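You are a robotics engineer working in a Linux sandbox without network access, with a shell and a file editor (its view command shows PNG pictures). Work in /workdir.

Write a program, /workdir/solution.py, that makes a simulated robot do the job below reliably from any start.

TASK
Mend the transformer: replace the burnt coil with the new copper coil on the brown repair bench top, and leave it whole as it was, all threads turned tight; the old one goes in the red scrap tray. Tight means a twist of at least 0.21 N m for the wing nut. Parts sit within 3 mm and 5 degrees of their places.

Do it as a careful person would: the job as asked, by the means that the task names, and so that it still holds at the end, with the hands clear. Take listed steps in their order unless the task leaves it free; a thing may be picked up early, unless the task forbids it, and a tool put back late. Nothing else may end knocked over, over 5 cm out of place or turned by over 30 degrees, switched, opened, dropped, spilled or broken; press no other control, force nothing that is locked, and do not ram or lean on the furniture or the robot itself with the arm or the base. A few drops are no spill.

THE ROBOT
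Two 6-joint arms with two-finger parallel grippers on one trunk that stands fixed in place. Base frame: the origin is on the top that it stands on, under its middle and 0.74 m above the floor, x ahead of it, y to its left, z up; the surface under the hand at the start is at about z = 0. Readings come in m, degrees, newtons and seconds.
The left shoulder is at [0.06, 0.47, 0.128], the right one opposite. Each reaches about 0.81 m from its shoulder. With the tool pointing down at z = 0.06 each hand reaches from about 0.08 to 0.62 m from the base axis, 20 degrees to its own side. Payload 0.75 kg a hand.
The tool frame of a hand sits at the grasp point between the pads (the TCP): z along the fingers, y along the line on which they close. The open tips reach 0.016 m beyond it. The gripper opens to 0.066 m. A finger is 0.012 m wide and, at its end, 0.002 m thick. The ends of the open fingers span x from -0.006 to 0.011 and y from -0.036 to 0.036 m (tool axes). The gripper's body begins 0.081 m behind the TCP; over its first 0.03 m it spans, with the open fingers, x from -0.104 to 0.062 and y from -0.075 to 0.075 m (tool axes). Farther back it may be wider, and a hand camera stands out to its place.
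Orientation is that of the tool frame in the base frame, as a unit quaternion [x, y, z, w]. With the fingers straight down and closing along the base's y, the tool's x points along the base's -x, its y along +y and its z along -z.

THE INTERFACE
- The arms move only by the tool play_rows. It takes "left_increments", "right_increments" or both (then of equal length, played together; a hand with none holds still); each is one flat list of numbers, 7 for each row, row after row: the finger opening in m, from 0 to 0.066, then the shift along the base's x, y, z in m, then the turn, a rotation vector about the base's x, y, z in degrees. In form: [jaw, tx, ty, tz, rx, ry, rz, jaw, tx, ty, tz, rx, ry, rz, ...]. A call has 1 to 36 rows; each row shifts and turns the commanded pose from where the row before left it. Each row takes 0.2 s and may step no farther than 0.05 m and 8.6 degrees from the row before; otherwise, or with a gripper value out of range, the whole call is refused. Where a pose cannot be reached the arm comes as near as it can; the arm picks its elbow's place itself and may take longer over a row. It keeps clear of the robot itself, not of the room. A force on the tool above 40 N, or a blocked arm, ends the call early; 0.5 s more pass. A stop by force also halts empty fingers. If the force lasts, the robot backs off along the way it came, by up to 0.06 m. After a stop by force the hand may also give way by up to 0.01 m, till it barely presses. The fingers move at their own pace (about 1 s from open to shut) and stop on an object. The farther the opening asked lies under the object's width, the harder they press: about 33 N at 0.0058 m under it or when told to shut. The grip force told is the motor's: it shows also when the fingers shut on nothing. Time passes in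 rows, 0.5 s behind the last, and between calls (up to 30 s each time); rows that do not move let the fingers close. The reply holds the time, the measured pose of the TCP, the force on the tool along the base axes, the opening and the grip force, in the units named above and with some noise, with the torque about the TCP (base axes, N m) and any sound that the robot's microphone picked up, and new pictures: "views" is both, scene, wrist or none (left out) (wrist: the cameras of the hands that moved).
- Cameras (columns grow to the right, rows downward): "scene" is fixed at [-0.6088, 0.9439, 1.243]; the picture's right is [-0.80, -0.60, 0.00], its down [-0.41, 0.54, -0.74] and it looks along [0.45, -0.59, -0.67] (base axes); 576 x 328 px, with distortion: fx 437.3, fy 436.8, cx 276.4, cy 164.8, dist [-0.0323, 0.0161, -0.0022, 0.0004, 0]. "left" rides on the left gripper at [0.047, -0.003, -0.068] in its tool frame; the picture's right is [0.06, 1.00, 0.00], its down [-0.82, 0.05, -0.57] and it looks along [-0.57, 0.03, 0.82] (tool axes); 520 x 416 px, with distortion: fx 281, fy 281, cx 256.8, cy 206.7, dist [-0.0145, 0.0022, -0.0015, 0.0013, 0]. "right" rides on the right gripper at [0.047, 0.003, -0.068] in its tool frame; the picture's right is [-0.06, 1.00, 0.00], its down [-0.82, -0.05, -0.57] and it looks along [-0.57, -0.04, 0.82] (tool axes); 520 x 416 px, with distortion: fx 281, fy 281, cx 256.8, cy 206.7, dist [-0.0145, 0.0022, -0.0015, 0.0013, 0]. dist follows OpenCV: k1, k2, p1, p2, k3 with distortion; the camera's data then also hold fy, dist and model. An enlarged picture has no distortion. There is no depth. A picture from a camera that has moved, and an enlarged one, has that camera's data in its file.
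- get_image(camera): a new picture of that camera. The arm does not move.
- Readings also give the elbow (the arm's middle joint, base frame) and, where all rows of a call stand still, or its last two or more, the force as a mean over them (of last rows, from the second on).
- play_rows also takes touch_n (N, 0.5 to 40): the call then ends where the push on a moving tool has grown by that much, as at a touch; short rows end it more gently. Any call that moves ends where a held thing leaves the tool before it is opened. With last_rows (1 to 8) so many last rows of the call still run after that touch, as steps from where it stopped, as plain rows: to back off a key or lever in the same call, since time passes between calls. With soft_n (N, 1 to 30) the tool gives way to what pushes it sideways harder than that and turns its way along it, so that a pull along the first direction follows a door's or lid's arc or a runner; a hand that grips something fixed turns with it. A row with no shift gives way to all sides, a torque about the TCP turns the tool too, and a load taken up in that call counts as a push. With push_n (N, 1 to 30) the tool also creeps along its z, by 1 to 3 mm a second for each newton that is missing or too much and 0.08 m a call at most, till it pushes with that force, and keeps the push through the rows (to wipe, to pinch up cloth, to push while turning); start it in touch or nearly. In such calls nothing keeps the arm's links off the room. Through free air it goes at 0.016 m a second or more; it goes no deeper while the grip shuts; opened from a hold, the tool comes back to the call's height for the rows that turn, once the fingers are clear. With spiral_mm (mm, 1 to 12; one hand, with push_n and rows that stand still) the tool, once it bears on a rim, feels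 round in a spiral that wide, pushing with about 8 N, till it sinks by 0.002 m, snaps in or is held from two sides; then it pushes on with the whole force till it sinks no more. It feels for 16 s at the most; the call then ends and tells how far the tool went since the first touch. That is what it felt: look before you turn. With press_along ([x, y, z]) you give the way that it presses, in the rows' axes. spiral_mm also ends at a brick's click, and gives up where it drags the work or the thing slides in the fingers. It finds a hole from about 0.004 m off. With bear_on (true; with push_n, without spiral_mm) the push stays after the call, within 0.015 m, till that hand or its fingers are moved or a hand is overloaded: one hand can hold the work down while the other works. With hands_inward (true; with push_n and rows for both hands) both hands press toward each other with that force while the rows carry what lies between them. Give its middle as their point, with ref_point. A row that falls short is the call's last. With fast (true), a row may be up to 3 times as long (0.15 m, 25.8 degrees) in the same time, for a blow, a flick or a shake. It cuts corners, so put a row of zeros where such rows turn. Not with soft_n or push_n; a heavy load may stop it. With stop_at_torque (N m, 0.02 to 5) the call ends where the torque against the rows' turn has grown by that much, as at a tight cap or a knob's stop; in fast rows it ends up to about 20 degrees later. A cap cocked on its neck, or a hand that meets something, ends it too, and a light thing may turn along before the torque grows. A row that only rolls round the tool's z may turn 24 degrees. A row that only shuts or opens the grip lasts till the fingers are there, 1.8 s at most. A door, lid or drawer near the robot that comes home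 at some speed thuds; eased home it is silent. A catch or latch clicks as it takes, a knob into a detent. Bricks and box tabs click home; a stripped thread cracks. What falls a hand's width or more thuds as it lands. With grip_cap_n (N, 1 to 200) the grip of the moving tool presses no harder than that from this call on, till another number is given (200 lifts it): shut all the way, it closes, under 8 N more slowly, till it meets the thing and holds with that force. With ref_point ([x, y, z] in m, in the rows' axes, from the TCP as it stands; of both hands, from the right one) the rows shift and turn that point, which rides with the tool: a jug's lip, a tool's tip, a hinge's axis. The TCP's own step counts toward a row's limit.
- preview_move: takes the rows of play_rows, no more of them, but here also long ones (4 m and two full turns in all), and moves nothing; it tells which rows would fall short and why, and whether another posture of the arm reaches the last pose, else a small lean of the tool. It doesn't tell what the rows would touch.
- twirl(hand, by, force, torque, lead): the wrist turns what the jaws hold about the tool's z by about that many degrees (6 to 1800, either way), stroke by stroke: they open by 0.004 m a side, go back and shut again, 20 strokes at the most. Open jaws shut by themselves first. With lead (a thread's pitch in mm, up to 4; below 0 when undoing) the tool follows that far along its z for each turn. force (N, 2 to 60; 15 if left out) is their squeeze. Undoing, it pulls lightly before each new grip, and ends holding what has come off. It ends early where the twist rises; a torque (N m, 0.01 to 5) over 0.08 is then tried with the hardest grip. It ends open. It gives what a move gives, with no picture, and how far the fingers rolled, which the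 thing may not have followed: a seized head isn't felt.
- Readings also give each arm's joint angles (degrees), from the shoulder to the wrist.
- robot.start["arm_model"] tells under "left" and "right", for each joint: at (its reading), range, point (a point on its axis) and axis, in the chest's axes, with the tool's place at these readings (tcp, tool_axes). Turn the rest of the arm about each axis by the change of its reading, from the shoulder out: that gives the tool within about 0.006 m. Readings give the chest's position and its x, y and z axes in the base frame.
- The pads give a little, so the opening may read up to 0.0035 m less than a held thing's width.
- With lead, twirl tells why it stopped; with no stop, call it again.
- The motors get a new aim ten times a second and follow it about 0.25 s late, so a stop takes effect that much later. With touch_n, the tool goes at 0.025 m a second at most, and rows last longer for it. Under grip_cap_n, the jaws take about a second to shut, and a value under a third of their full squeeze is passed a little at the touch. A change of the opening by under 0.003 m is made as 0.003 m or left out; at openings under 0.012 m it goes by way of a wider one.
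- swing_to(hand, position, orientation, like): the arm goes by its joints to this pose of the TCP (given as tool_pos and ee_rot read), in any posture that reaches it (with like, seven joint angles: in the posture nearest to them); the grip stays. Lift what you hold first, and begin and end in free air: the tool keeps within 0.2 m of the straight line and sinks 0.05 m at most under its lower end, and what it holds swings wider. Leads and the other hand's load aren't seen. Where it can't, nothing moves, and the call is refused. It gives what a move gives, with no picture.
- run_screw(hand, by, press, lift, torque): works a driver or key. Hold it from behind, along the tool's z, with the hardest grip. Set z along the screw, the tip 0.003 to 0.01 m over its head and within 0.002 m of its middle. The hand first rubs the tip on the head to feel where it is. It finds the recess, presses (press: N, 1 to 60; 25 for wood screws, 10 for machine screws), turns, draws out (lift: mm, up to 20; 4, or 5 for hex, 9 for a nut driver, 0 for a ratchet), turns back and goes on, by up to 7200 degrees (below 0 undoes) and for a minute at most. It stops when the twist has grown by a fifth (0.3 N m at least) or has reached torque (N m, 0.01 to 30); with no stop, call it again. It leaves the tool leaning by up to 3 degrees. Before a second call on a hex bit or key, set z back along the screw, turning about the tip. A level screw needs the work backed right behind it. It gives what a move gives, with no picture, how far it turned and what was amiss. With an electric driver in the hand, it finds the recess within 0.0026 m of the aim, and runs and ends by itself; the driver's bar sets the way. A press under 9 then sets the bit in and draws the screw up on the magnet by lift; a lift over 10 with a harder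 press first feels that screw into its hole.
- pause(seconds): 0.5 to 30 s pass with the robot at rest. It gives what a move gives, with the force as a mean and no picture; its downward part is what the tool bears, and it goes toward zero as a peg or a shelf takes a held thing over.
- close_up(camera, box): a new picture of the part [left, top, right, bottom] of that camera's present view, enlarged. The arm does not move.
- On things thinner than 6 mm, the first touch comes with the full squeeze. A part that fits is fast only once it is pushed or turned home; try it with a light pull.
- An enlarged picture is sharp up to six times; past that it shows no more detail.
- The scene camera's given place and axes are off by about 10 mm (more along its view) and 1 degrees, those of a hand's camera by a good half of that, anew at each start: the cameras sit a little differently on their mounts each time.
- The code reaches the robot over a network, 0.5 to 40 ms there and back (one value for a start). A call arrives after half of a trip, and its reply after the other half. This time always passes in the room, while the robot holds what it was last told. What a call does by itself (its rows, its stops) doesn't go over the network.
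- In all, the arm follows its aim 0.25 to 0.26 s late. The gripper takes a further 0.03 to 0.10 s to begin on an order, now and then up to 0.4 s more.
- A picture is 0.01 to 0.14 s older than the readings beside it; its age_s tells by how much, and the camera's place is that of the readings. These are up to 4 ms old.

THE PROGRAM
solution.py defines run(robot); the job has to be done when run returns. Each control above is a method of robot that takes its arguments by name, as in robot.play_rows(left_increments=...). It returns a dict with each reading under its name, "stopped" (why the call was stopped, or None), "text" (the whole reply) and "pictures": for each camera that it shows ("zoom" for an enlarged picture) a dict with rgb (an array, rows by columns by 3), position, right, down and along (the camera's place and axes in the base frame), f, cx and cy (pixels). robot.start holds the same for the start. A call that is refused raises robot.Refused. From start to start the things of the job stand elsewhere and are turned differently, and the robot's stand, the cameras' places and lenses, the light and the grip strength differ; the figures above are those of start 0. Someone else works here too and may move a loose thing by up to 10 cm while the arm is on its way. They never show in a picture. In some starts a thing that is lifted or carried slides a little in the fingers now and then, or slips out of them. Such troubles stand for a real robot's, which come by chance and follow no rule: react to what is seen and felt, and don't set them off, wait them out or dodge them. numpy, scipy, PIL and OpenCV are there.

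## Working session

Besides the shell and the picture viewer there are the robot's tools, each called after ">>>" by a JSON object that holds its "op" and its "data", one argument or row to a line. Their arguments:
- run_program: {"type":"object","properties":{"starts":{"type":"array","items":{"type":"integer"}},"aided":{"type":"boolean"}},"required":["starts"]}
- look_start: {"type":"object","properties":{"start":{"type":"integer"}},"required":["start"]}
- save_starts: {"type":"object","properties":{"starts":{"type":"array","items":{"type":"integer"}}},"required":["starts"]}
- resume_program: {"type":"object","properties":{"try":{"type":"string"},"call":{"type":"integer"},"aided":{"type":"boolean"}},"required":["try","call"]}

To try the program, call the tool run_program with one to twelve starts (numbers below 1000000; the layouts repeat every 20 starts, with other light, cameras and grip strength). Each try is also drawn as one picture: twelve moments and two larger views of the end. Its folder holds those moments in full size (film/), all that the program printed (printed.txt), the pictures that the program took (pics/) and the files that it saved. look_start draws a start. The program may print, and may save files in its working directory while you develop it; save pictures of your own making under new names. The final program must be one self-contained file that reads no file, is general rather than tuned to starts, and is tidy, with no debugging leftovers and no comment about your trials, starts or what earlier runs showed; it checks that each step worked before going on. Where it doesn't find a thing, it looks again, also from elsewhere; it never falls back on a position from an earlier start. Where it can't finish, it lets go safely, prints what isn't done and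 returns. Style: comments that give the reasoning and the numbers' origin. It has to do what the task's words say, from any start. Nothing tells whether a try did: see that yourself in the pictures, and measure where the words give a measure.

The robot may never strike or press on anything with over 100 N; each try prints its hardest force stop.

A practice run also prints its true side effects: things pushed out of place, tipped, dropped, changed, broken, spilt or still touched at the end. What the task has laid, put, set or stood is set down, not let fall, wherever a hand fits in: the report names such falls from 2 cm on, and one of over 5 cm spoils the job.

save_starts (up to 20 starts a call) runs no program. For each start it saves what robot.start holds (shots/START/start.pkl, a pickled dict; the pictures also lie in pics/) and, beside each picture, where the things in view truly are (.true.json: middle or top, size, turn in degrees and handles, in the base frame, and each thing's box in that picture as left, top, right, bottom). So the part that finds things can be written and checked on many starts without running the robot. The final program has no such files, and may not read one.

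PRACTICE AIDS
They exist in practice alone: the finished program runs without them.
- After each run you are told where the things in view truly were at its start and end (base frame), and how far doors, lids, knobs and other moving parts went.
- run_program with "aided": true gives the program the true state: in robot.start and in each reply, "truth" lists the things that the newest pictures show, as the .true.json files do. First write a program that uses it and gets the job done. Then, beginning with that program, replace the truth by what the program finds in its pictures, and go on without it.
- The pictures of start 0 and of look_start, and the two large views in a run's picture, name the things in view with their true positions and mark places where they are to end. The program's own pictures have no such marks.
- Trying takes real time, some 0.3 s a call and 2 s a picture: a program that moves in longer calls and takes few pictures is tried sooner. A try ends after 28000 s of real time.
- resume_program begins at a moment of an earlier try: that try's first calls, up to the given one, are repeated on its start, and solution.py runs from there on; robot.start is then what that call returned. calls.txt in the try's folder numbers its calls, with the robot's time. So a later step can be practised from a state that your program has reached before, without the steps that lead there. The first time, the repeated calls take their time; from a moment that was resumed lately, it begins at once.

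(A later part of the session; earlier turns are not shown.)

```bash
cd /workdir; sed -n 1,430p dev/p5_job.py
```

```text
# ---------------------------------------------------------------- planning

PITCH = 1 * MM
SAFE = 0.135


def excess(x):
    return np.maximum(x, 0) ** 2


def outside(P, T, size):
    """How far the points P lie outside a box that stands on the pose T."""
    out = np.abs(apply(inv(T), P) - UP * size[2] / 2) - size / 2
    return np.linalg.norm(np.maximum(out, 0), axis=-1) + np.minimum(out.max(-1), 0)


class Planner(Cell):
    def where(self, part):
        return part.T if part.fitted is None else self.core() @ part.fitted

    def clearance(self, P, without=None):
        """How far the points P are from everything on the bench but the given part."""
        room = self.bench.clearance(P)
        if self.core_guess is None:
            return room
        for x, size in ((0, (200, 84, 4.5)), (0, (160, 49, COIL_Z)), (0, (132, 28, LEG_TOP)),
                        (-STUD_X, (10, 10, STUD_TOP)), (STUD_X, (10, 10, STUD_TOP))):
            room = np.minimum(room, outside(P, self.core() @ at(x), np.array(size) * MM))
        for part in self.parts:
            T = self.where(part)
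            if part is not without and T is not None:
                distance = outside(P, T, part.size + UP * 7 * MM * (part.shape is COIL))
                if part is self.tray:
                    distance = np.maximum(distance, -outside(P, T @ at(0, 0, 4), np.array([144, 114, 500]) * MM))
                room = np.minimum(room, distance)
        return room

    def crowding(self, poses, points, want, without=None):
        """A cost for each pose: 1 where the points riding on it lack 1 cm of the wanted room, 4 for 2 cm."""
        poses = np.array(poses)
        P = points @ poses[:, :3, :3].transpose(0, 2, 1) + poses[:, None, :3, 3]
        return excess((want - self.clearance(P, without).min(1)) / 0.01)

    @staticmethod
    def strain(hand, T):
        """A cost for a stretched or folded arm and a twisted wrist, once the tool is lifted from T."""
        _, radius, twist = hand.polar(T)
        outward = T[:2, 2] @ (T[:2, 3] - hand.shoulder[:2]) / radius
        return excess(np.array([(hand.stretch(pose([*T[:2, 3], 0.19], T)) - 0.555) / 0.02, (0.22 - radius) / 0.05,
                                (abs(twist) - 70 * DEG) / (50 * DEG), (abs(twist) - 150 * DEG) / (3 * DEG),
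                                (outward - 0.3) / 0.08])).sum()

    @staticmethod
    def stoop(T):
        """A cost for a tool that leans so far that the hand's body nears the bench."""
        body = apply(T, hand_points(OPEN)[6:])
        return excess((0.018 - body[:, 2].min()) / 0.005) + excess((tilt_of(T) - 45 * DEG) / DEG) + 1e4 * (T[2, 2] > 0)

    def effort(self, hand, part, T):
        """The cost of having the tool at T to take or to leave the part."""
        room = self.clearance(apply(T, hand_points(part.opening)), part).min()
        return excess((0.02 - room) / 0.01) + excess(-room / 0.002) + self.strain(hand, T) + self.stoop(T)

    def best_way(self, hand, part, T, grip):
        """The cost and the pose of the part at T or at T after half a turn, whichever is better with this grip."""
        # Every part looks the same both ways round; still, one that was in before had better go back as it was.
        penalty = 8.0 if part.shape in (BAR, CHANNEL) else 0.0
        ways = [(self.effort(hand, part, S @ grip) + extra, S) for S, extra in ((T, 0.0), (T @ HALF_TURN, penalty))]
        return min(ways, key=lambda way: way[0])

    @staticmethod
    def facing(hand, T, relative, twist):
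        """T or T after half a turn, whichever gives the wrist more nearly this twist."""
        return min(T, T @ HALF_TURN, key=lambda S: abs(hand.polar(S @ relative)[2] - twist))

    def grip_pose(self, hand, nut, twist):
        return self.facing(hand, self.where(nut), nut.grip(), twist) @ nut.grip()

    def plan_grip(self, part, goal=None):
        """The hand and the grip that best take a part to the goal, and whether it has to be laid down on the way."""
        T, options = self.where(part), []
        for hand in self.hands:
            parking = self.parking(hand, part, part.grip())[0]
            for grip, cost in part.working_grips():
                cost += parking if goal is None else self.best_way(hand, part, goal, grip)[0]
                options.append((cost + excess((tilt_of(T) - 20 * DEG) / (5 * DEG)), hand, grip, False))
            for grip, cost in part.makeshift_grips() if part.fitted is None else []:
                if (T @ grip)[2, 2] < -0.65:
                    touch, rest = part.landing(grip)
                    cost += (15 + parking + 8 * (1 - rest[2, 2]) + (tilt_of(inv(rest) @ touch) / (20 * DEG)) ** 2 + self.stoop(touch @ grip)
                             + (tilt_of(T @ grip) / (35 * DEG)) ** 2 + ((T @ grip)[2, 1] / (0.15 if part.shape is NUT else 0.4)) ** 2)
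                    options.append((cost, hand, grip, True))
        costs = [cost + self.effort(hand, part, T @ grip) + 4 * sum(np.abs(T @ grip - S).max() < 0.15 for S in part.missed)
                 for cost, hand, grip, _ in options]
        for k in np.argsort(costs)[:60]:
            _, hand, grip, makeshift = options[k]
            if costs[k] > 300:
                break
            self.use(hand)
            note(self, 'plan', part.name, '%.1f' % costs[k], hand.side, 'MAKESHIFT' * makeshift, 'twist %.0f tilt %.0f lean %.0f across %.0f' % (hand.polar(T @ grip)[2] / DEG, tilt_of(T @ grip) / DEG, np.arccos(-grip[2, 2]) / DEG, heading_of(grip) / DEG), 'others', [round(float(min([c for c, o in zip(costs, options) if o[1] is h and o[3] == m], default=-1)), 1) for m in (0, 1) for h in self.hands])  #dev
            if hand.reaches(T @ grip):
                return hand, grip, makeshift
        raise Failed('no hand can get at the %s' % part.name)

    def parking(self, hand, part, grip):
        """The cost and the pose of the best free place on the bench where this hand can lay the part."""
        touch, rest = part.landing(grip)
        tool, spots, costs = touch @ grip, [], []
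        for twist in np.arange(-100, 101, 25) * DEG:
            turn = twist - heading_of(tool)
            # A tool that leans away from the shoulder straightens the wrist; so would the next grip on a lying part.
            awkward = 0.3 * twist ** 2 + excess((rz(turn)[0] @ np.c_[tool[:3, 2], -rest[:3, 2]] - 0.1) / 0.15).sum()
            for azimuth in np.arange(-95, 96, 4) * DEG - hand.sign * np.pi / 2:
                R = rz(azimuth + turn)
                for radius in np.arange(0.22, 0.47, 0.02):
                    p = [*(hand.shoulder[:2] + radius * np.array([np.cos(azimuth), np.sin(azimuth)])), 0]
                    spots.append(pose(p, R))
                    costs.append(awkward + excess((0.28 - radius) / 0.1))
        # The nearer the transformer, the better the hand knows its own place.
        costs += np.linalg.norm(np.array(spots)[:, :3, 3] - self.core()[:3, 3], axis=1) / 0.4
        costs += self.crowding(spots, part.footprint(), 0.045, part)
        costs += self.crowding(spots, apply(tool, hand_points(part.opening)), 0.035, part)
        return costs.min(), spots[costs.argmin()]

    def fly(self, hand, T, height):
        """Bring the tool to T, no lower on the way than the height, and higher where things stand in it."""
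        points = hand_points(max(hand.width, hand.jaw))
        if hand.held:
            points = np.vstack([points, apply(hand.held.in_hand, np.vstack([hand.held.footprint(), hand.held.corners]))])

        def cost(route):
            poses = [moved(A, gap(A, B) * s) for A, B in zip(route[1:-2], route[2:-1])
                     for s in np.linspace(0, 1, 2 + int(np.linalg.norm(gap(A, B)[:3]) / 0.03))] + route[1:2]
            return self.crowding(poses, points, 0.02).max() + max(S[2, 3] for S in route) / 0.1

        for _ in range(3):
            routes = [hand.route(T, height + extra) for extra in np.arange(0, max(0.37 - height, 0.01), 0.03)]
            route = min(routes, key=cost)
            note(self, ' fly %s top %.3f cost %.1f' % (hand.side, max(S[2, 3] for S in route), cost(route) - max(S[2, 3] for S in route) / 0.1))  #dev
            stopped = hand.move(*route[1:])
            if hand.held:
                hand.check_grip()
            if not stopped:
                return
            note(self, 'STOPPED', stopped)  #dev
            height = max(height, hand.tool()[2, 3]) + 0.05
        raise Failed('the way of the %s hand is blocked' % hand.side)

    def rest(self, hand):
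        T = down([0.14, hand.sign * 0.28, 0.24], -hand.sign * 75 * DEG)
        if np.linalg.norm(gap(hand.tool(), T)[:3]) > 0.075:
            self.fly(hand, T, 0.2)

    def use(self, hand):
        """Only one hand works at a time; the other waits on its own side."""
        for other in self.hands:
            if other is not hand:
                self.rest(other)


# ---------------------------------------------------------------- looking

class Scout(Planner):
    def sketch(self):
        """The transformer's main outlines, enough for a first search."""
        s = Shape().box((-100, 100), (-42, 42), (0, 4.5), edges='t')
        if self.channel.fitted is not None:
            return s.box((-80, 80), (-26, 26), (4.5, 78), edges='').box((-100, 100), (-17.5, 17.5), (88, 99), edges='t')
        return s.box((-78, 78), (-26, 26), (4.5, 78), edges='t')

    def find_core(self):
        """Look from both sides until two pictures agree on it, which the leaflet's drawings cannot make them do."""
        sightings = []
        for x, turn in ((0.16, 88), (0.22, 110), (0.1, 65), (0.28, 85), (0.05, 95), (0.16, 40)):
            fresh = []
            for hand in self.hands:
                self.fly(hand, down([x, hand.sign * 0.26, 0.31 + 0.045 * bool(hand.held)], -hand.sign * turn * DEG), 0.31)
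                view = hand.look()[0]
                hand.brown = hand.brown or (view.wood[0], 0.05)
                spread = np.r_[8 * MM, 8 * MM, 15 * MM, 4 * DEG, 4 * DEG, 5 * DEG]
                fits = [Fit(self.assembly(), [view], T, spread, apply(T, UP * 0.06)).search() for T in hunt(self.sketch(), view)]
                fit = max(fits, key=lambda f: f.match, default=None)
                note(self, 'sighting', hand.side, [(round(f.match, 2), f.T[:2, 3].round(3).tolist()) for f in fits])  #dev
                keep(self, 'sight', [view], [(self.assembly(), fit.T)] if fit else [])  #dev
                if fit and fit.match > 0.54:
                    fresh.append((fit, hand, view))
                    sightings.append(fit)
            for fit, _, _ in sorted(fresh, key=lambda sighting: -sighting[0].match):
                if sum(np.linalg.norm(gap(fit.T, other.T)[:2]) < 0.06 for other in sightings) >= 2:
                    before = at(0, turn=-np.pi / 2) if self.core_guess is None else self.core()
                    self.reset_core(fit.T if fit.T[:3, 0] @ before[:3, 0] > 0 else fit.T @ HALF_TURN)
                    for _, hand, view in sorted(fresh, key=lambda sighting: -sighting[0].match):
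                        g = hand.learn_pose([view], least=0.55)
                        note(self, 'learnt', g.match, mmdeg(g.x), mmdeg(gap(np.eye(4), self.core())))  #dev
                    return
        raise Failed('the transformer is nowhere to be seen')

    def calibrate(self, hand):
        """Three views of the transformer teach the hand its errors. Returns them."""
        self.use(hand)
        end = np.sign(apply(inv(self.core()), hand.shoulder)[0])
        heading, mounted, good = hand.polar(self.core() @ at(end * 136))[0], False, []
        for x, z, twist in ((136, 200, 0), (86, 170, 80), (86, 170, -80), (110, 190, 40), (110, 190, -40)):
            hand.move(*hand.route(down(apply(self.core(), at(end * x, 0, z)[:3, 3]), heading + twist * DEG), z * MM)[1:])
            views = hand.look()
            if not mounted:
                for side in (-1, 1):
                    views += hand.look(apply(hand.tool(), [0, side * 0.04, 0]), 2, whole=False)
                f = hand.learn_mount(views)
                mounted = f.good
                note(self, 'mount', f.match, mmdeg(f.x))  #dev
            g = hand.learn_pose(views[:1], least=0.5)
            note(self, 'pose', g.match, mmdeg(g.x))  #dev
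            keep(self, 'cal', views[:1], [(self.assembly(), self.core())])  #dev
            if g.good:
                good.append(views[0])
            elif not good:
                break
            if mounted and len(good) >= 3:
                return good
        raise Lost()

    def scan(self, hand):
        """Views of the hand's half of the bench, from above everything on it."""
        self.use(hand)
        z = 0.31 + 0.045 * bool(hand.held)
        for x, y, twists in ((0.31, 0.2, (90, 135)), (0.17, 0.25, (135, 45, -45, -135)), (-0.1, 0.25, (-135, -45, 45, 135))):
            p = [x, hand.sign * y, z]
            for twist in twists:
                self.fly(hand, down(p, hand.polar(pose(p))[0] - hand.sign * twist * DEG), z)
                yield hand.look()[0]

    def circle(self, part, place):
        """Whole views all round a place, from as low as the hand can turn there, and those that suit the part."""
        hand = min(self.hands, key=lambda hand: hand.polar(pose(place))[1])
        self.use(hand)
        azimuth, radius, _ = hand.polar(pose(place))
        p = hand.shoulder[:2] + np.clip(radius, 0.24, 0.46) * np.array([np.cos(azimuth), np.sin(azimuth)])
        looks = []
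        for twist in np.array([0, 75, -75]) * DEG:
            poses = [down([*p, z + 0.045 * bool(hand.held)], azimuth + twist) for z in (0.18, 0.21, 0.24, 0.27, 0.3, 0.33)]
            self.fly(hand, poses[self.crowding(poses, hand_points(OPEN), 0.02).argmin()], 0.18)
            looks.append(hand.look(place if part.shape is NUT else None, 3.0))
            if self.above_core(place, 0.08):
                hand.learn_pose(looks[-1], least=0.55)
        return [look[0] for look in looks], [look[-1] for look in looks]

    def above_core(self, point, margin=0.0):
        return bool(np.all(np.abs(apply(inv(self.core()), point)[:2]) < np.array([0.1, 0.028]) + margin))

    def credible(self, part, T, view):
        """Whether the part can be what the view shows at T: borne by something, of its colour, and no other part."""
        centre = apply(T, part.centre)
        lowest = apply(T, part.shape.edges[:, :3])[:, 2].min()
        if self.above_core(centre) != (lowest > 0.015):
            return False
        if any(other is not part and other.shape is part.shape and self.where(other) is not None
               and np.linalg.norm(apply(self.where(other), other.centre) - centre) < 0.025 for other in self.parts):
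            return False
        if part is self.tray:
            return view.tint(apply(T, 0.5 * part.footprint()))[0] > 0.2
        if part is self.new and T[2, 2] > 0.9:
            _, yellow, bright = view.tint(apply(T, FLANGE))
            return bright > 0.1 and yellow < 0.1
        return True

    def spot(self, part, views, starts, slant=1.5 * DEG):
        """The best pose of the part that two views agree on, which no drawing of it can make them do."""
        found = []
        for view in views:
            for T in starts(view):
                spread = np.r_[6 * MM, 6 * MM, 4 * MM, slant, slant, 8 * DEG]
                fit = part.fit([view], T, spread, apply(T, part.centre), number=600, keep=2)
                if fit.match < part.least + 0.15 or fit.count < 20 or not self.credible(part, fit.T, view):
                    continue
                centre = apply(fit.T, part.centre)
                others = [other for other in views if other is not view and other.sample(other.regions[0], centre[None])[0]]
                others.sort(key=lambda other: np.linalg.norm(other.T[:3, 3] - centre))
                spread[3:] = min(slant, 4 * DEG), min(slant, 4 * DEG), 4 * DEG
                checks = [Fit(part.shape, [other], fit.T, spread, centre).search(600, 2) for other in others[:4]]
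                second = max((check.match for check in checks if check.count >= 20), default=0.0)
                note(self, '   spot', part.name, '%.2f n%d' % (fit.match, fit.count), mmdeg(gap(np.eye(4), fit.T)), np.array([check.match for check in checks]))  #dev
                if second > part.least + 0.12:
                    found.append((fit.match + second, fit.T))
            if found and max(score for score, _ in found) > 1.55:
                break
        return max(found, key=lambda pair: pair[0])[1] if found else None

    def strangers(self, views):
        """Places where the views show something on bench that was bare and should be in plain sight."""
        P = Bench.CORNER + np.stack(np.indices((225, 275, 1)), -1)[:, :, 0] * 0.004 + UP * 3 * MM
        votes = 0
        for view in views:
            odd, bare = view.cluttered(P)
            sight = P[odd] + np.linspace(0, 0.8, 20)[:, None, None] * (view.T[:3, 3] - P[odd])
            odd[odd] = self.clearance(sight).min(0) > 6 * MM
            votes = votes + odd - 1.0 * bare
        labels, n = ndimage.label(votes >= 2)
        return [P[labels == k].mean(0) for k in range(1, n + 1) if np.sum(labels == k) >= 4]

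    def survey(self):
        """Map the bench, tell the burnt coil by its dark flange, and find the tray and the new coil."""
        views, shades = [], []
        for hand in self.hands:
            close = self.calibrate(hand)
            for view in close:
                strips = [apply(self.where(coil), FLANGE[np.abs(FLANGE[:, 1]) > 0.02]) for coil in self.coils]
                strips = [P[view.sample(view.regions[0], P) & ~Shape().add(CHANNEL, self.where(self.channel)).hides(view.T[:3, 3], P)]
                          for P in strips]
                shades.append([view.tint(P)[2] if len(P) else np.nan for P in strips])
            views += close[:1] + list(self.scan(hand))
        shades = np.ma.median(np.ma.masked_invalid(shades), 0).filled(np.inf)
        self.burnt = self.coils[shades.argmin()]
        self.burnt.name, self.new.seat = 'burnt coil', self.burnt.seat
        note(self, 'shades', shades)  #dev
        for view in views:
            self.bench.carve(view)
        self.bench.forget(self.core(), np.array([0.2, 0.084]))
        for part in (self.tray, self.new):
            T = self.spot(part, views, lambda view: hunt(part.shape, view, keep=3))
            if T is None:
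                self.locate(part, self.core())
            else:
                part.T = level(T)
            self.bench.forget(part.T, part.size)
            note(self, 'found', part.name, mmdeg(gap(np.eye(4), part.T)))  #dev

    def search(self, part, place):
        """Look round a place for the part, lying any way up on the bench or on the transformer."""
        wide, close = self.circle(part, place)
        on_core = part is not self.tray and self.above_core(place, 0.08)
        heights = [0.0, part.seat[2, 3], part.entry] if on_core else [0.0]
        around = place, 0.045 if part.shape is NUT else 0.13

        def starts(view):
            if on_core:
                yield self.core() @ part.seat
            for rest in part.rests():
                for z in heights:
                    yield from hunt(part.shape, view, shifted(rest, UP * z), 2, around)

        T = self.spot(part, close, starts, 1.5 * DEG if part is self.tray else 8 * DEG)
        keep(self, 'search', close, [] if T is None else [(part.shape, T)])  #dev
        return T, wide

    def locate(self, part, near):
        """Find a part again: where it was, where something new lies round there, and then all over the bench."""
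        part.T = part.fitted = None
        place = near[:3, 3] * [1, 1, 0] + UP * (part.seat[2, 3] if part.shape is NUT and self.above_core(near[:3, 3]) else 0)
        T, views = self.search(part, place)
        for hand in [None, *sorted(self.hands, key=lambda hand: hand.polar(near)[1])]:
            if T is None and hand:
                views = list(self.scan(hand))
                T = self.spot(part, views, lambda view: hunt(part.shape, view, keep=3)) if part.shape is not NUT else None
            if T is None:
                places = sorted(self.strangers(views), key=lambda p: np.linalg.norm(p - place))[:3]
                note(self, 'strangers', [p.round(3).tolist() for p in places])  #dev
                T = next((T for T, _ in (self.search(part, p) for p in places) if T is not None), None)
        if T is None:
            raise Failed('the %s is nowhere to be seen' % part.name)
        part.T = T if T[:3, 0] @ near[:3, 0] > 0 else T @ HALF_TURN
        if part.seat is not None:
            off = inv(self.core() @ part.seat) @ part.T
            if np.hypot(*off[:2, 3]) < 4 * MM and off[2, 2] > np.cos(10 * DEG):
                part.fitted, part.T = part.seat @ off, None
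        note(self, 'LOCATED', part.name, part.fitted is not None, mmdeg(gap(np.eye(4), self.where(part))), 'was', mmdeg(gap(np.eye(4), near)))  #dev

    def see_core(self, hand, views, without=None):
        fit = hand.learn_pose(views, without)
        note(self, '   core %.2f n%d' % (fit.match, fit.count), mmdeg(fit.x))  #dev
        if not fit.good and fit.count >= 40:
            keep(self, 'badcore', views, [(self.assembly(), self.core())])  #dev
            raise Lost()

    def see(self, hand, part):
        """Look at a part where it is thought to be and correct its pose."""
        views = hand.inspect(part, self.where(part))
        if part.fitted is None:
            slant = 1.2 * DEG + 0.1 * min(np.arccos(part.T[2, 2]) + tilt_of(hand.T), 50 * DEG)
            spread = np.r_[7 * MM, 7 * MM, 4 * MM, slant, slant, 6 * DEG]
        else:
            self.see_core(hand, views, without=part)
            spread = np.r_[1 * MM, 1 * MM, 1.5 * MM, 0.5 * DEG, 0.5 * DEG, 1 * DEG]
            for view in views:
                view.cover = Shape().add(view.cover).add(self.assembly(without=part), self.core(), edges=False)
        turns = [0]
        if part.shape is NUT:
            # A nut need not have followed the fingers.
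            views, spread[5], turns = views[1:], 10 * DEG, [0, 25, -25, 50, -50, 75, -75]
        fits = []
        for turn in turns:
            fits.append(part.fit(views, self.where(part) @ at(0, turn=turn * DEG), spread))
            if fits[-1].match > 0.55:
                break
        fit = max(fits, key=lambda f: f.match)
        note(self, '   see %s %.2f n%d (%d)' % (part.name, fit.match, fit.count, len(fits)), mmdeg(fit.x), *([] if part.fitted is None else ['off seat', mmdeg(gap(part.seat, inv(self.core()) @ fit.T))]))  #dev
        keep(self, 'see', views, [(part.shape, fit.T)] + ([] if part.fitted is None else [(self.assembly(part), self.core())]))  #dev
        if fit.match < part.least:
            raise Missing(part)
        if part.fitted is None:
            part.T = fit.T
        elif part.shape is NUT:
            part.fitted = pose([*part.seat[:2, 3], self.gauge(views, fit.T)], rz(yaw_of(inv(self.core()) @ fit.T)))
        else:
            part.fitted = inv(self.core()) @ fit.T

    def gauge(self, views, T):
        """The height of a nut seen at T, from how far the stud's end stands out of it."""
        height = (inv(self.core()) @ T)[2, 3]
        for view in views:
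            view.cover = Shape().add(NUT, T)
        axes = np.kron(np.eye(2), T[:3, :3])
        spread = np.r_[0.05 * MM, 0.05 * MM, 1.2 * MM, [0.01 * DEG] * 3]
        end = Fit(STUD_END, views, T @ pose(UP * (STUD_TOP * MM - height)), axes * spread ** 2 @ axes.T).search()
        note(self, '   gauge %.2f n%d %.2f' % (end.match, end.count, 15.13 - (inv(T) @ end.T)[2, 3] / MM))  #dev
        return (STUD_TOP + 0.13) * MM - (inv(T) @ end.T)[2, 3] if end.match > 0.4 else height

    def see_load(self, hand, core=False):
        hand.check_grip()
        part = hand.held
        views = hand.inspect(part, hand.tool() @ part.in_hand)
        fit = hand.learn_load(views)
        note(self, '   load %.2f n%d' % (fit.match, fit.count), mmdeg(fit.x), 'in hand', mmdeg(gap(part.grip(), (HALF_TURN if part.in_hand[1, 1] < 0 else np.eye(4)) @ inv(part.in_hand))))  #dev
        keep(self, 'load', views, [(self.assembly(), self.core())], hand)  #dev
        if core:
            if not fit.good:
                raise Crooked(hand)
            self.see_core(hand, views)
```

```bash
cd /workdir; sed -n 431,830p dev/p5_job.py; cat dev/devhead.py dev/exp.py dev/exp_job.py
```

```text
        return views[0]


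# ---------------------------------------------------------------- the job

class Job(Scout):
    def over(self, part, T, margin):
        """The tool's pose T raised, in the plane of its pads, till the fingers are this far over the part."""
        up = UP - T[2, 1] * T[:3, 1]
        top = apply(self.where(part), part.corners)[:, 2].max()
        return shifted(T, up * (top + margin - apply(T, [PAD, 0, TIPS])[2]) / up[2])

    def take(self, hand, part, grip):
        hand.jaw = part.opening
        self.fly(hand, self.over(part, self.where(part) @ grip, 0.037), SAFE + 0.03)
        self.see(hand, part)
        hand.place(self.over(part, self.where(part) @ grip, 0.012), tol=1.5 * MM, tol_z=3 * MM, tilt=1.5 * DEG, yaw=1.5 * DEG)
        self.see(hand, part)
        goal = self.where(part) @ grip
        n = hand.place(goal, tol=0.9 * MM, tol_z=1.3 * MM)
        arrived = np.linalg.norm(gap(goal, hand.tool())[:3]) < 4 * MM
        if arrived and part.shape is NUT and tilt_of(self.where(part)) > 45 * DEG:
            # One wing of a lying nut is flat on the bench, so the fingertips have to be there too.
            self.press(hand, 4 * MM, 3)
            hand.relax()
        width = np.ptp(part.shape.edges[:, :3] @ grip[:3, 1])
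        if arrived:
            hand.grip(width - 9 * MM)
        note(self, 'gripped', part.name, n, hand.width, hand.squeeze, mmdeg(gap(goal, hand.tool())))  #dev
        if not arrived or abs(hand.width - width + 1.5 * MM) > 3.5 * MM:
            part.missed.append(goal)
            self.let_go(hand, part)
            raise Missing(part)
        self.lift(hand, part)

    def fetch(self, part, goal=None):
        """Take up a part that is to go to the goal. Returns the hand that holds it."""
        hand = self.holder(part)
        if hand is None:
            hand, grip, makeshift = self.plan_grip(part, goal)
            self.take(hand, part, grip)
            if makeshift:
                raise Crooked(hand)
        return hand

    def lift(self, hand, part):
        """Raise the part in the jaws straight up until it is clear of everything."""
        T = self.where(part)
        rise = 0.03 if part.fitted is None else max(part.entry - T[2, 3], 0) + 0.012
        part.in_hand = inv(hand.tool()) @ T
        part.fitted, part.T, part.moved = None, None, True
        hand.hold(part)
        hand.check_grip()
        start = hand.tool()  #dev
        stopped = hand.move(shifted(hand.tool(), UP * rise), step=0.006)
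        note(self, 'lifted', stopped, mmdeg(gap(start, hand.tool())), 'F', hand.force)  #dev
        self.see_load(hand)

    def carry(self, hand, T):
        """Bring the held part to T, its foot higher than the studs on the way."""
        goal = T @ inv(hand.held.in_hand)
        self.fly(hand, goal, SAFE + goal[2, 3] - T[2, 3])

    def press(self, hand, step=8 * MM, most=6):
        """Lower the hand until it, or what it holds, rests."""
        for _ in range(most):
            height = hand.tool()[2, 3]  #dev
            went = hand.dip(step, rows=3)
            note(self, '   dip from %.1f went %.1f' % (height / MM, went / MM), hand.force)  #dev
            if went < 0.3 * step:
                break
        if hand.held:
            hand.check_grip()

    def let_go(self, hand, part):
        hand.hold(None)
        hand.relax()
        hand.grip(part.opening)
        hand.move(self.over(part, hand.tool(), 0.015), step=0.008)

    def set_down(self, hand, spot):
        part = hand.held
        self.carry(hand, shifted(spot @ part.landing(inv(part.in_hand))[0], UP * 0.04))
        self.see_load(hand)
        touch, rest = part.landing(inv(part.in_hand))
        hand.place(shifted(spot @ touch, UP * 0.008) @ inv(part.in_hand), tol=4 * MM, tol_z=3 * MM, tilt=1.5 * DEG, yaw=3 * DEG)
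        self.press(hand)
        part.T = hand.tool() @ part.in_hand @ inv(touch) @ rest
        self.let_go(hand, part)
        self.see(hand, part)

    def park(self, hand):
        """Lay the held part on a place that is seen to be free just before."""
        part = hand.held
        for _ in range(4):
            grip = inv(part.in_hand)
            cost, spot = self.parking(hand, part, grip)
            note(self, 'parking', part.name, '%.1f' % cost, mmdeg(gap(np.eye(4), spot)))  #dev
            # The load would hide the place from straight above it.
            tool = spot @ part.landing(grip)[0] @ grip
            above = down(tool[:3, 3] + UP * SAFE, heading_of(tool))
            self.fly(hand, min((above @ pose([0, y, 0]) for y in (-0.09, 0.09)), key=lambda T: self.effort(hand, part, T)), above[2, 3])
            P = apply(spot, part.footprint(0.015))
            other, bare = self.see_load(hand).cluttered(P)
            note(self, '   free?', other.sum(), bare.sum(), len(P))  #dev
            if other.sum() <= 0.15 * bare.sum():
                break
            self.bench.block(P[other], 0.07)
        self.set_down(hand, spot)

    # ------------------------------------------------------------ fitting

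    def fit_on(self, hand):
        """Set the held part on its seat; it stays in the jaws."""
        part = hand.held
        long = part.long
        if part.shape is NUT:
            seat = inv(self.core()) @ self.facing(hand, self.core() @ part.seat, inv(part.in_hand), np.pi / 2)
        else:
            seat = inv(self.core()) @ self.best_way(hand, part, self.core() @ part.seat, inv(part.in_hand))[1]
        yaw = 0.5 * MM / (part.size[0] / 2)

        def over(z, aside=(0, 0)):
            return self.core() @ pose([seat[0, 3] + aside[0], seat[1, 3] + aside[1], z], seat)

        def bring(z, aside=(0, 0), tol=1 * MM):
            return hand.place(over(z, aside) @ inv(part.in_hand), tol=tol, yaw=yaw, point=part.in_hand[:3, 3])

        # A long part hides the transformer under it, so the hand takes its bearings from beside it.
        high = max(part.entry, STUD_TOP * MM * long) + 0.01
        beside = (0, -0.03 * long * np.sign(self.core()[0, 1]))
        self.carry(hand, over(high, beside))
        self.see_load(hand, core=True)
        if long:
            bring(high, beside, 2 * MM)
            self.see_load(hand, core=True)
            bring(high)
        for aside in np.array([(0, 0), (0, 0), (1, 0), (-1, 0), (0, 1), (0, -1), (2, 0), (-2, 0)]) * part.play:
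            for _ in range(3):
                n = bring(part.entry + 3.5 * MM, aside, 0.35 * MM)
                self.see_load(hand, core=part is not self.channel)
                error = gap(hand.tool() @ part.in_hand, over(part.entry + 3.5 * MM, aside))
                note(self, 'align', n, mmdeg(error))  #dev
                if np.all(np.abs(error) < [0.5 * MM, 0.5 * MM, 2.5 * MM, 1.5 * DEG, 1.5 * DEG, 1.4 * yaw]):
                    break
            before = part.in_hand
            went = hand.dip(11 * MM, rows=4)
            if long:
                self.see_load(hand)
            # Caught at one end, a long part swivels between the pads while its middle goes on down.
            now = inv(self.core()) @ hand.tool() @ part.in_hand
            caught = min(abs(gap(before, part.in_hand)[4]), abs(now[2, 0])) * part.size[0] / 2
            depth = part.entry - now[2, 3] - caught
            note(self, 'entered', aside / MM, went / MM, depth / MM, caught / MM, hand.force)  #dev
            if depth > 3 * MM:
                break
            hand.dip(-6 * MM)
            if abs(part.in_hand[2, 0]) > np.sin(12 * DEG) and long:
                raise Crooked(hand)
        else:
            raise Crooked(hand)
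        if part.shape is NUT:
            hand.dip(max(now[2, 3] - (THREAD_TOP - 1.5) * MM, 0.5 * MM), rows=2)
            part.fitted = inv(self.core()) @ over(THREAD_TOP * MM)
        else:
            stopped = hand.move(over(seat[2, 3] + 2 * MM) @ inv(part.in_hand), step=0.005)
            note(self, 'down', stopped, mmdeg(gap(over(seat[2, 3]), hand.tool() @ part.in_hand)), hand.force)  #dev
            self.press(hand)
            part.fitted = seat
        note(self, 'rests', mmdeg(gap(over(seat[2, 3]), hand.tool() @ part.in_hand)))  #dev

    @staticmethod
    def seated(part):
        if part.fitted is None:
            return False
        off = inv(part.seat) @ part.fitted
        sideways = abs(off[1, 3]) + abs(off[1, 0]) * part.size[0] / 2
        return abs(off[0, 3]) < 2.2 * MM and sideways < 2.2 * MM and abs(off[2, 3]) + abs(off[2, 0]) * part.size[0] / 2 < 3 * MM

    # ------------------------------------------------------------ the nuts

    def go_to_nut(self, nut, twist):
        hand = min(self.hands, key=lambda hand: hand.polar(self.where(nut))[1])
        self.use(hand)
        hand.jaw = nut.opening
        if np.linalg.norm(gap(hand.tool(), self.where(nut))[:2]) > 0.01:
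            self.fly(hand, shifted(self.grip_pose(hand, nut, twist), UP * 0.028), SAFE + 0.02)
        return hand

    def meet(self, hand, nut, twist, hub=False):
        """Look at the nut and stand ready, at its wing tips or across its hub."""
        self.see(hand, nut)
        grip = down(UP * 0.019, np.pi / 2) if hub else nut.grip()
        goal = self.facing(hand, self.where(nut), grip, twist) @ grip
        turn = hand.polar(goal)[2] - hand.polar(hand.tool())[2]
        if abs(turn) > 1 * DEG:
            hand.rows(hand.roll_rows(turn, 23 * DEG, nut.opening))
        n = hand.place(goal, tol=(0.8 if hub else 1.0) * MM, tol_z=(1.0 if hub else 1.5) * MM, tilt=1.5 * DEG, yaw=2.5 * DEG)
        note(self, '   met %.1f' % (turn / DEG), n)  #dev

    def turned(self, nut, turn):
        nut.fitted = pose(UP * PITCH * turn / (2 * np.pi)) @ nut.fitted @ pose(R=rz(turn))

    def stroke(self, hand, nut, way, most=np.inf):
        """Grip the wing tips and turn till the wrist is a quarter turn past its middle (way 1 undoes)."""
        start = hand.polar(hand.tool())[2]
        turn = np.clip(way * np.pi / 2 - start, -most, most)
        rows = hand.roll_rows(turn, 23 * DEG, 0.025)
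        rise = np.r_[0, 0, 0, PITCH * turn / (2 * np.pi) / len(rows), 0, 0, 0]
        stopped = hand.rows([np.r_[0.025, np.zeros(6)]] + [row + rise for row in rows])
        self.turned(nut, hand.polar(hand.tool())[2] - start)
        note(self, 'stroke %.0f' % (turn / DEG), stopped, 'w', hand.width, 'F', hand.force, 'T', hand.torque[2], mmdeg(gap(self.grip_pose(hand, nut, way * np.pi / 2), hand.tool())))  #dev
        return stopped

    def regrip(self, hand, nut, way):
        """Open, roll back and stand ready at the wing tips again."""
        turn = -way * np.pi / 2 - hand.polar(hand.tool())[2]
        hand.rows([np.r_[nut.opening, np.zeros(6)]] + hand.roll_rows(turn, 23 * DEG, nut.opening))
        self.meet(hand, nut, -way * np.pi / 2)

    def wrench(self, nut, way, most, torque=np.inf):
        """Pinch the hub, so that the fingers' flanks drive the wings, and turn. Tells whether the torque was reached."""
        twist = -way * 70 * DEG
        hand = self.go_to_nut(nut, twist)
        self.meet(hand, nut, twist)
        self.meet(hand, nut, twist, hub=True)
        hand.grip(0.004)
        start, felt, stopped = hand.polar(hand.tool())[2], [0.0, 0.0], None
        end = way * min(way * start + most, 150 * DEG)
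        while way * (end - hand.polar(hand.tool())[2]) > 5 * DEG and np.mean(felt[-2:]) < torque and not stopped and len(felt) < 90:
            step = (15 if way > 0 else np.clip((torque - felt[-1]) * 25, 1.5, 6)) * DEG
            stopped = hand.rows(hand.roll_rows(way * step, 8 * DEG, 0.004) + [np.r_[0.004, np.zeros(6)]] * 2)
            lead = abs(hand.ik(hand.command, hand.q)[5] - hand.q[5])
            felt.append((abs(hand.torque[2]) + lead * hand.STIFFNESS[5]) / 2)
        note(self, 'wrench %.0f' % ((hand.polar(hand.tool())[2] - start) / DEG), stopped, np.array(felt[2:]), hand.width)  #dev
        self.turned(nut, hand.polar(hand.tool())[2] - start - way * 20 * DEG)
        hand.relax()
        hand.grip(nut.opening)
        return np.mean(felt[-2:]) >= torque

    def unscrew(self, nut):
        """Turn the nut until it comes up with a light pull, and lift it off."""
        if not nut.moved and nut.fitted[2, 3] < nut.seat[2, 3] + 0.3 * MM:
            self.wrench(nut, 1, 130 * DEG)
        hand = self.go_to_nut(nut, -np.pi / 2)
        self.meet(hand, nut, -np.pi / 2)
        for _ in range(30):
            stopped = self.stroke(hand, nut, 1)
            if not stopped and nut.fitted[2, 3] > nut.seat[2, 3] + 4.5 * MM:
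                before = hand.command
                rose = -hand.dip(-7 * MM)
                note(self, '   tug', rose / MM, hand.force)  #dev
                if rose > 3.5 * MM:
                    nut.fitted = pose(UP * rose) @ nut.fitted
                    return self.lift(hand, nut)
                hand.aim([before])
            self.regrip(hand, nut, 1)
        raise Failed('a wing nut does not come off')

    def screw(self, hand, nut):
        """Turn the nut down from where it sits on its stud until it is nearly home."""
        for _ in range(30):
            left = (nut.fitted[2, 3] - nut.seat[2, 3] - 0.1 * MM) / PITCH * 2 * np.pi
            if left < 15 * DEG:
                return
            self.stroke(hand, nut, -1, left)
            self.regrip(hand, nut, -1)
        raise Failed('a wing nut does not go down')

    # ------------------------------------------------------------ the steps

    def holder(self, part):
        return next((hand for hand in self.hands if hand.held is part), None)

    def lay_aside(self, part):
        if part.fitted is not None and part.shape is NUT:
            self.unscrew(part)
        elif not self.holder(part) and self.above_core(self.where(part)[:3, 3], 0.02):
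            self.fetch(part)
        if self.holder(part):
            self.park(self.holder(part))

    def scrapped(self, coil):
        return coil.T is not None and bool(
            np.all(np.abs(apply(inv(self.tray.T) @ coil.T, coil.centre)[:2]) < self.tray.size[:2] / 2 - 0.02))

    def scrap(self, coil):
        if self.scrapped(coil):
            return
        hand = self.fetch(coil, shifted(self.tray.T, UP * 0.03))

        def in_tray():
            T = pose([*self.tray.T[:2, 3], 4 * MM], rz(hand.polar(self.tray.T)[0]))
            return self.facing(hand, T, inv(coil.in_hand), 0.0)

        self.carry(hand, shifted(in_tray(), UP * 0.17))
        self.see(hand, self.tray)
        self.set_down(hand, in_tray())
        self.fly(hand, shifted(hand.tool(), UP * 0.1), 0.0)
        self.see(hand, self.tray)
        if not self.scrapped(coil):
            raise Crooked(hand)

    def install(self, part):
        if self.seated(part):
            return
        hand = self.fetch(part, self.core() @ part.seat)
        self.fit_on(hand)
        self.let_go(hand, part)
        self.see(hand, part)
        if not self.seated(part):
            raise Crooked(hand)

    def screw_on(self, nut):
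        if nut.fitted is None:
            hand = self.fetch(nut, self.core() @ nut.seat)
            self.fit_on(hand)
            hand.hold(None)
        else:
            hand = self.go_to_nut(nut, np.pi / 2)
            self.meet(hand, nut, np.pi / 2)
        self.screw(hand, nut)

    def tighten(self, nut, torque):
        for _ in range(5):
            if nut.fitted is None or nut.fitted[2, 3] > nut.seat[2, 3] + 0.8 * MM:
                self.screw_on(nut)
            if self.wrench(nut, -1, 2 * np.pi, torque) and nut.fitted[2, 3] < nut.seat[2, 3] + 0.8 * MM:
                return
        raise Failed('a wing nut does not get tight')

    def persist(self, step, *arguments):
        """Do a step; after a mishap, find what has got away and go on from there."""
        mishap = None
        for _ in range(12):
            try:
                if isinstance(mishap, Lost):
                    self.find_core()
                elif isinstance(mishap, Missing):
                    self.locate(mishap.args[0], self.where(mishap.args[0]))
                elif isinstance(mishap, Crooked) and mishap.args[0].held:
                    self.park(mishap.args[0])
                return step(*arguments)
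            except MISHAPS as error:
                mishap = error
                note(self, 'MISHAP', type(error).__name__, step.__name__, [getattr(a, 'name', '') for a in error.args])  #dev
        raise Failed('too many mishaps')

    def begin(self):
        for hand in self.hands:
            hand.sync()
            hand.go(shifted(hand.T, [-0.02, 0, 0.04]))
        self.find_core()

    def finish(self):
        for hand in self.hands:
            self.rest(hand)

    def steps(self):
        """The job, step by step: what is to be done, the method that does it and its arguments."""
        yield 'find the transformer', self.begin
        yield 'find the burnt coil, the new one and the scrap tray', self.survey
        for part in (*self.nuts, self.channel, self.bar):
            yield 'take off the ' + part.name, self.lay_aside, part
        yield 'put the burnt coil in the scrap tray', self.scrap, self.burnt
        for part in (self.new, self.bar, self.channel):
            yield 'fit the ' + part.name, self.install, part
        for nut in self.nuts:
            yield 'screw on the ' + nut.name, self.screw_on, nut
        for k, torque in ((1, 0.47), (0, 0.47), (1, 0.42)):
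            yield 'tighten the ' + self.nuts[k].name, self.tighten, self.nuts[k], torque
        yield 'take the hands clear', self.finish

    def give_up(self):
        """Lay down what is held, on a free place if that can be done, and take the hands clear."""
        for hand in self.hands:
            if hand.held:
                with suppress(*TROUBLES):
                    self.park(hand)
            with suppress(*TROUBLES):
                if hand.held:
                    self.press(hand, most=30)
            with suppress(*TROUBLES):
                hand.hold(None)
                hand.relax()
                hand.grip(min(hand.width + 12 * MM, OPEN))
                self.rest(hand)


def run(robot):
    job = Job(robot)
    steps = job.steps()
    for what, *step in steps:
        try:
            job.persist(*step)
        except (*TROUBLES, robot.Refused) as trouble:
            job.give_up()
            print('Stopped: %s.' % trouble, 'Not done:', '; '.join([what] + [rest[0] for rest in steps]))
            return
    print('The transformer is mended and the burnt coil is in the scrap tray.')


import sys,pickle,os,io,time,gzip; sys.path.insert(0,'/workdir/dev')
from logwrap import Logged
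np.set_printoptions(precision=2,suppress=True,linewidth=200)
def draw(view,items,k=1):
    im=cv2.resize(view.rgb[:,:,::-1],None,fx=k,fy=k,interpolation=cv2.INTER_CUBIC)
    for i,(shape,T) in enumerate(items):
        P,D=view.outline(shape,T,most=300)
        for u in view.project(apply(T,P)): cv2.circle(im,tuple(np.round(((u+0.5)*k-0.5)*16).astype(int)),10,[(255,0,0),(0,255,0),(255,0,255),(0,255,255)][i%4],-1,cv2.LINE_AA,4)
    return im
def mmdeg(x): return np.r_[x[:3]/MM,x[3:]/DEG]
def snap(c,name,point,times=6):
    v=c.sv; half=v.size/times/2; m=np.clip(v.project(point),half,v.size-half)
    r=c.call('close_up',camera='scene',box=[float(x) for x in np.r_[m-half,m+half]]); cv2.imwrite(name+'.jpg',r['pictures']['zoom']['rgb'][:,:,::-1])
def truth(c,name):
    r=c.call('get_image',camera='scene')
    return [(t['centre'],t['yaw'],t['tilt']) for t in r['truth'] if t['name']==name]
class _P(pickle.Pickler):
    def persistent_id(s,o):
        if isinstance(o,Logged): return 'robot'
        if isinstance(o,(Shape,type)) or type(o).__name__=='function':
            for k,v in globals().items():
                if v is o and not k.startswith('_') and (isinstance(o,Shape) or getattr(o,'__module__',None)==Cell.__module__): return k
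class _U(pickle.Unpickler):
    def persistent_load(s,k): return s.robot if k=='robot' else globals()[k]
def checkpoint(c,name):
    c.ncalls=c.robot.base+len(c.robot.log)-1
    room,c.bench.room=c.bench.room,None
    with gzip.open('ck_%s.pkl'%name,'wb') as f: _P(f).dump(c)
    c.bench.room=room
    note(c,'== checkpoint',name,'call',c.ncalls)
def restore(robot,path):
    u=_U(gzip.open(path,'rb')); u.robot=robot; c=u.load(); robot.base=c.ncalls; return c
def note(c,*a):
    with open('notes.txt','a') as f: print('[%d %.0f]'%(c.robot.base+len(c.robot.log)-1,c.clock),*a,file=f)
def keep(c,name,views,items,hand=None):
    n=c.robot.base+len(c.robot.log)-1
    items=[(s if any(s is x for x in (COIL,NUT,CHANNEL,BAR,TRAY)) else (c.bar.fitted is None,[(p.shape,p.fitted) for p in c.parts if p.fitted is not None]),T) for s,T in items]
    if hand is not None and hand.held is not None: items=items+[(hand.held.shape,hand.tool()@hand.held.in_hand)]
    with open('v%04d_%s.pkl'%(n,name),'wb') as f: _P(f).dump(([(cv2.imencode('.jpg',v.rgb,[cv2.IMWRITE_JPEG_QUALITY,93,cv2.IMWRITE_JPEG_SAMPLING_FACTOR,cv2.IMWRITE_JPEG_SAMPLING_FACTOR_444])[1],v.f,v.c,v.T,v.cover.solids[:4],v.brown) for v in views],items, hand and (hand.tool(),hand.width)))

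def truths(c,hand,name):
    out=[]
    for cam in ('scene',hand.side):
        r=c.call('get_image',camera=cam)
        out+=[(np.round(np.array(t['centre'])*1000).tolist(),t.get('yaw'),t.get('tilt')) for t in r.get('truth',[]) if t['name']==name and np.hypot(*(np.array(t['centre'][:2])-hand.T[:2,3]))<0.2]
    return out
def run(robot):
    import traceback
    robot=Logged(robot)
    c=Job(robot); c.sv=View(robot.start['pictures']['scene']); c.step=0; c.clock=0
    rng=np.random.default_rng(int(abs(robot.start['left_tool_pos'][0])*1e4))
    try:
        c.persist(c.begin); c.persist(c.survey); checkpoint(c,'01')
        for part,name,n in ((c.new,'copper coil',3),(c.nuts[0],'wing nut',4)):
            if part.shape is NUT: c.persist(c.lay_aside,part); checkpoint(c,'02')
            for k in range(n):
                state=[False]
                def dropstep():
                    hand=c.fetch(part,c.core()@part.seat)
                    if state[0]: note(c,'RECOVERED'); return
                    spot=c.parking(hand,part,inv(part.in_hand))[1]
                    a=rng.uniform(0,6.3); t=rng.uniform(10,35)*DEG*(part.shape is COIL)
                    c.carry(hand,spot@pose([rng.normal()*0.02,rng.normal()*0.02,0.12],rot([t*np.cos(a),t*np.sin(a),0])))
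                    state[0]=True; hand.grip(part.opening); c.call('pause',seconds=1.0)
                    note(c,'DROP',name,mmdeg(gap(np.eye(4),hand.tool()@part.in_hand))[:3],'->',truths(c,hand,name))
                    hand.check_grip()
                try: c.persist(dropstep)
                except Failed as e: note(c,'FAILED',e); break
            if c.holder(part): c.persist(c.lay_aside,part)
        print('done')
    except Exception as e:
        print('step',c.step,repr(e)); note(c,traceback.format_exc())
    finally:
        robot.save()

RESUME=None
STOP=None
def run(robot):
    import traceback
    robot=Logged(robot)
    if RESUME: c=restore(robot,RESUME)
    else:
        c=Job(robot); c.sv=View(robot.start['pictures']['scene']); c.step=0; c.clock=0
    try:
        for k,step in enumerate(c.steps()):
            if k<c.step: continue
            c.persist(*step[1:]); c.step+=1; checkpoint(c,'%02d'%k)
            if k==STOP: break
        print('done',c.step)
    except Exception as e:
        print('step',c.step,repr(e)); note(c,traceback.format_exc())
    finally:
        robot.save()
```

```bash
cd /workdir; cat dev/final.py; python3 dev/final.py; wc -l solution.py; grep -c "#dev" solution.py; python3 -c "import solution; print('ok')"; df -h /workdir | tail -1; ls runs | wc -l
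```

```text
import re
src=''.join(open('/workdir/dev/'+f).read() for f in 'p1_motion.py p2_vision.py p3_parts.py p3z_bench.py p4_cell.py p5_job.py'.split())
src=''.join(l for l in src.splitlines(True) if not l.rstrip().endswith('#dev'))
open('/workdir/solution.py','w').write(src)
1932 solution.py
0
ok
/dev/vda        252G  5.3G   76G   7% /
91
```

>>> {"op": "run_program", "data": {
  "starts": [21,34]
}}

```text
start 21: the program ran to its end; ended at 1124 s after 785 calls; force stops 0; side effects: none; picture: runs/039_start21/film.png
truly, at the start (base frame, m): copper coil middle [0.255, 0.065, 0.056], turned -90.0 degrees; copper coil middle [0.2, -0.216, 0.03], turned -18.0 degrees; copper coil middle [0.255, -0.045, 0.056], turned -90.0 degrees; laminated bar middle [0.255, 0.01, 0.088], turned -90.0 degrees; clamp channel middle [0.255, 0.01, 0.093], turned -90.0 degrees; wing nut middle [0.255, 0.096, 0.107], turned -90.0 degrees; wing nut middle [0.255, -0.076, 0.107], turned -90.0 degrees; burnt coil middle [0.255, 0.01, 0.056], turned -90.0 degrees; red scrap tray top [0.285, 0.285, 0.004], turned -90.0 degrees; transformer core middle [0.255, 0.01, 0.057], turned -90.0 degrees; red scrap tray middle [0.285, 0.285, 0.015], turned -90.0 degrees; leaflet middle [0.508, 0.052, 0.133], turned -94.0 degrees
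truly, at the end (base frame, m): copper coil middle [0.255, 0.065, 0.056], turned -90.0 degrees; copper coil middle [0.255, 0.01, 0.056], turned -90.0 degrees; copper coil middle [0.255, -0.045, 0.056], turned -90.0 degrees; laminated bar middle [-0.068, 0.179, 0.008], turned -113.0 degrees; clamp channel middle [0.042, 0.192, 0.006], turned -118.0 degrees; wing nut middle [0.112, 0.116, 0.009], turned -171.0 degrees; wing nut middle [0.124, -0.125, 0.009], turned 14.0 degrees; burnt coil middle [0.284, 0.286, 0.034], turned -38.0 degrees; red scrap tray top [0.285, 0.285, 0.004], turned -90.0 degrees; yellow wound tooth middle [-0.015, -0.25, 0.034], turned -84.0 degrees; red scrap tray middle [0.285, 0.285, 0.015], turned -90.0 degrees; transformer core middle [0.255, 0.01, 0.057], turned -90.0 degrees
Stopped: too many mishaps. Not done: fit the new coil; fit the laminated bar; fit the clamp channel; screw on the right wing nut; screw on the left wing nut; tighten the left wing nut; tighten the right wing nut; tighten the left wing nut; take the hands clear

start 34: the program ran to its end; ended at 955 s after 653 calls; force stops 2, the hardest at 48 N; side effects: tooth5 was pushed out of place; picture: runs/039_start34/film.png
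truly, at the start (base frame, m): copper coil middle [0.255, 0.015, 0.056], turned -90.0 degrees; copper coil middle [0.195, -0.374, 0.03], turned -38.0 degrees; copper coil middle [0.255, -0.095, 0.056], turned -90.0 degrees; laminated bar middle [0.255, -0.04, 0.088], turned -90.0 degrees; clamp channel middle [0.255, -0.04, 0.093], turned -90.0 degrees; wing nut middle [0.255, 0.046, 0.107], turned -90.0 degrees; wing nut middle [0.255, -0.126, 0.107], turned -90.0 degrees; burnt coil middle [0.255, -0.04, 0.056], turned -90.0 degrees; red scrap tray top [0.285, 0.235, 0.004], turned -90.0 degrees; leaflet middle [0.454, -0.175, 0.133], turned -90.0 degrees; transformer core middle [0.255, -0.04, 0.057], turned -90.0 degrees; red scrap tray middle [0.285, 0.235, 0.015], turned -90.0 degrees
truly, at the end (base frame, m): copper coil middle [0.255, 0.015, 0.056], turned -90.0 degrees; copper coil middle [0.121, -0.991, 0.023], turned 102.0 degrees; copper coil middle [0.255, -0.095, 0.056], turned -90.0 degrees; laminated bar middle [-0.079, -0.17, 0.008], turned -65.0 degrees; clamp channel middle [0.06, -0.198, 0.006], turned -65.0 degrees; wing nut middle [0.143, 0.125, 0.009], turned -167.0 degrees; wing nut middle [0.107, -0.117, 0.009], turned -7.0 degrees; burnt coil middle [0.285, 0.238, 0.034], turned -46.0 degrees; red scrap tray top [0.285, 0.235, 0.004], turned -90.0 degrees; red scrap tray middle [0.285, 0.235, 0.015], turned -90.0 degrees; transformer core middle [0.255, -0.04, 0.057], turned -90.0 degrees; yellow wound tooth middle [-0.015, -0.3, 0.034], turned -84.0 degrees
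Stopped: no hand can get at the new coil. Not done: fit the new coil; fit the laminated bar; fit the clamp channel; screw on the right wing nut; screw on the left wing nut; tighten the left wing nut; tighten the right wing nut; tighten the left wing nut; take the hands clear
```

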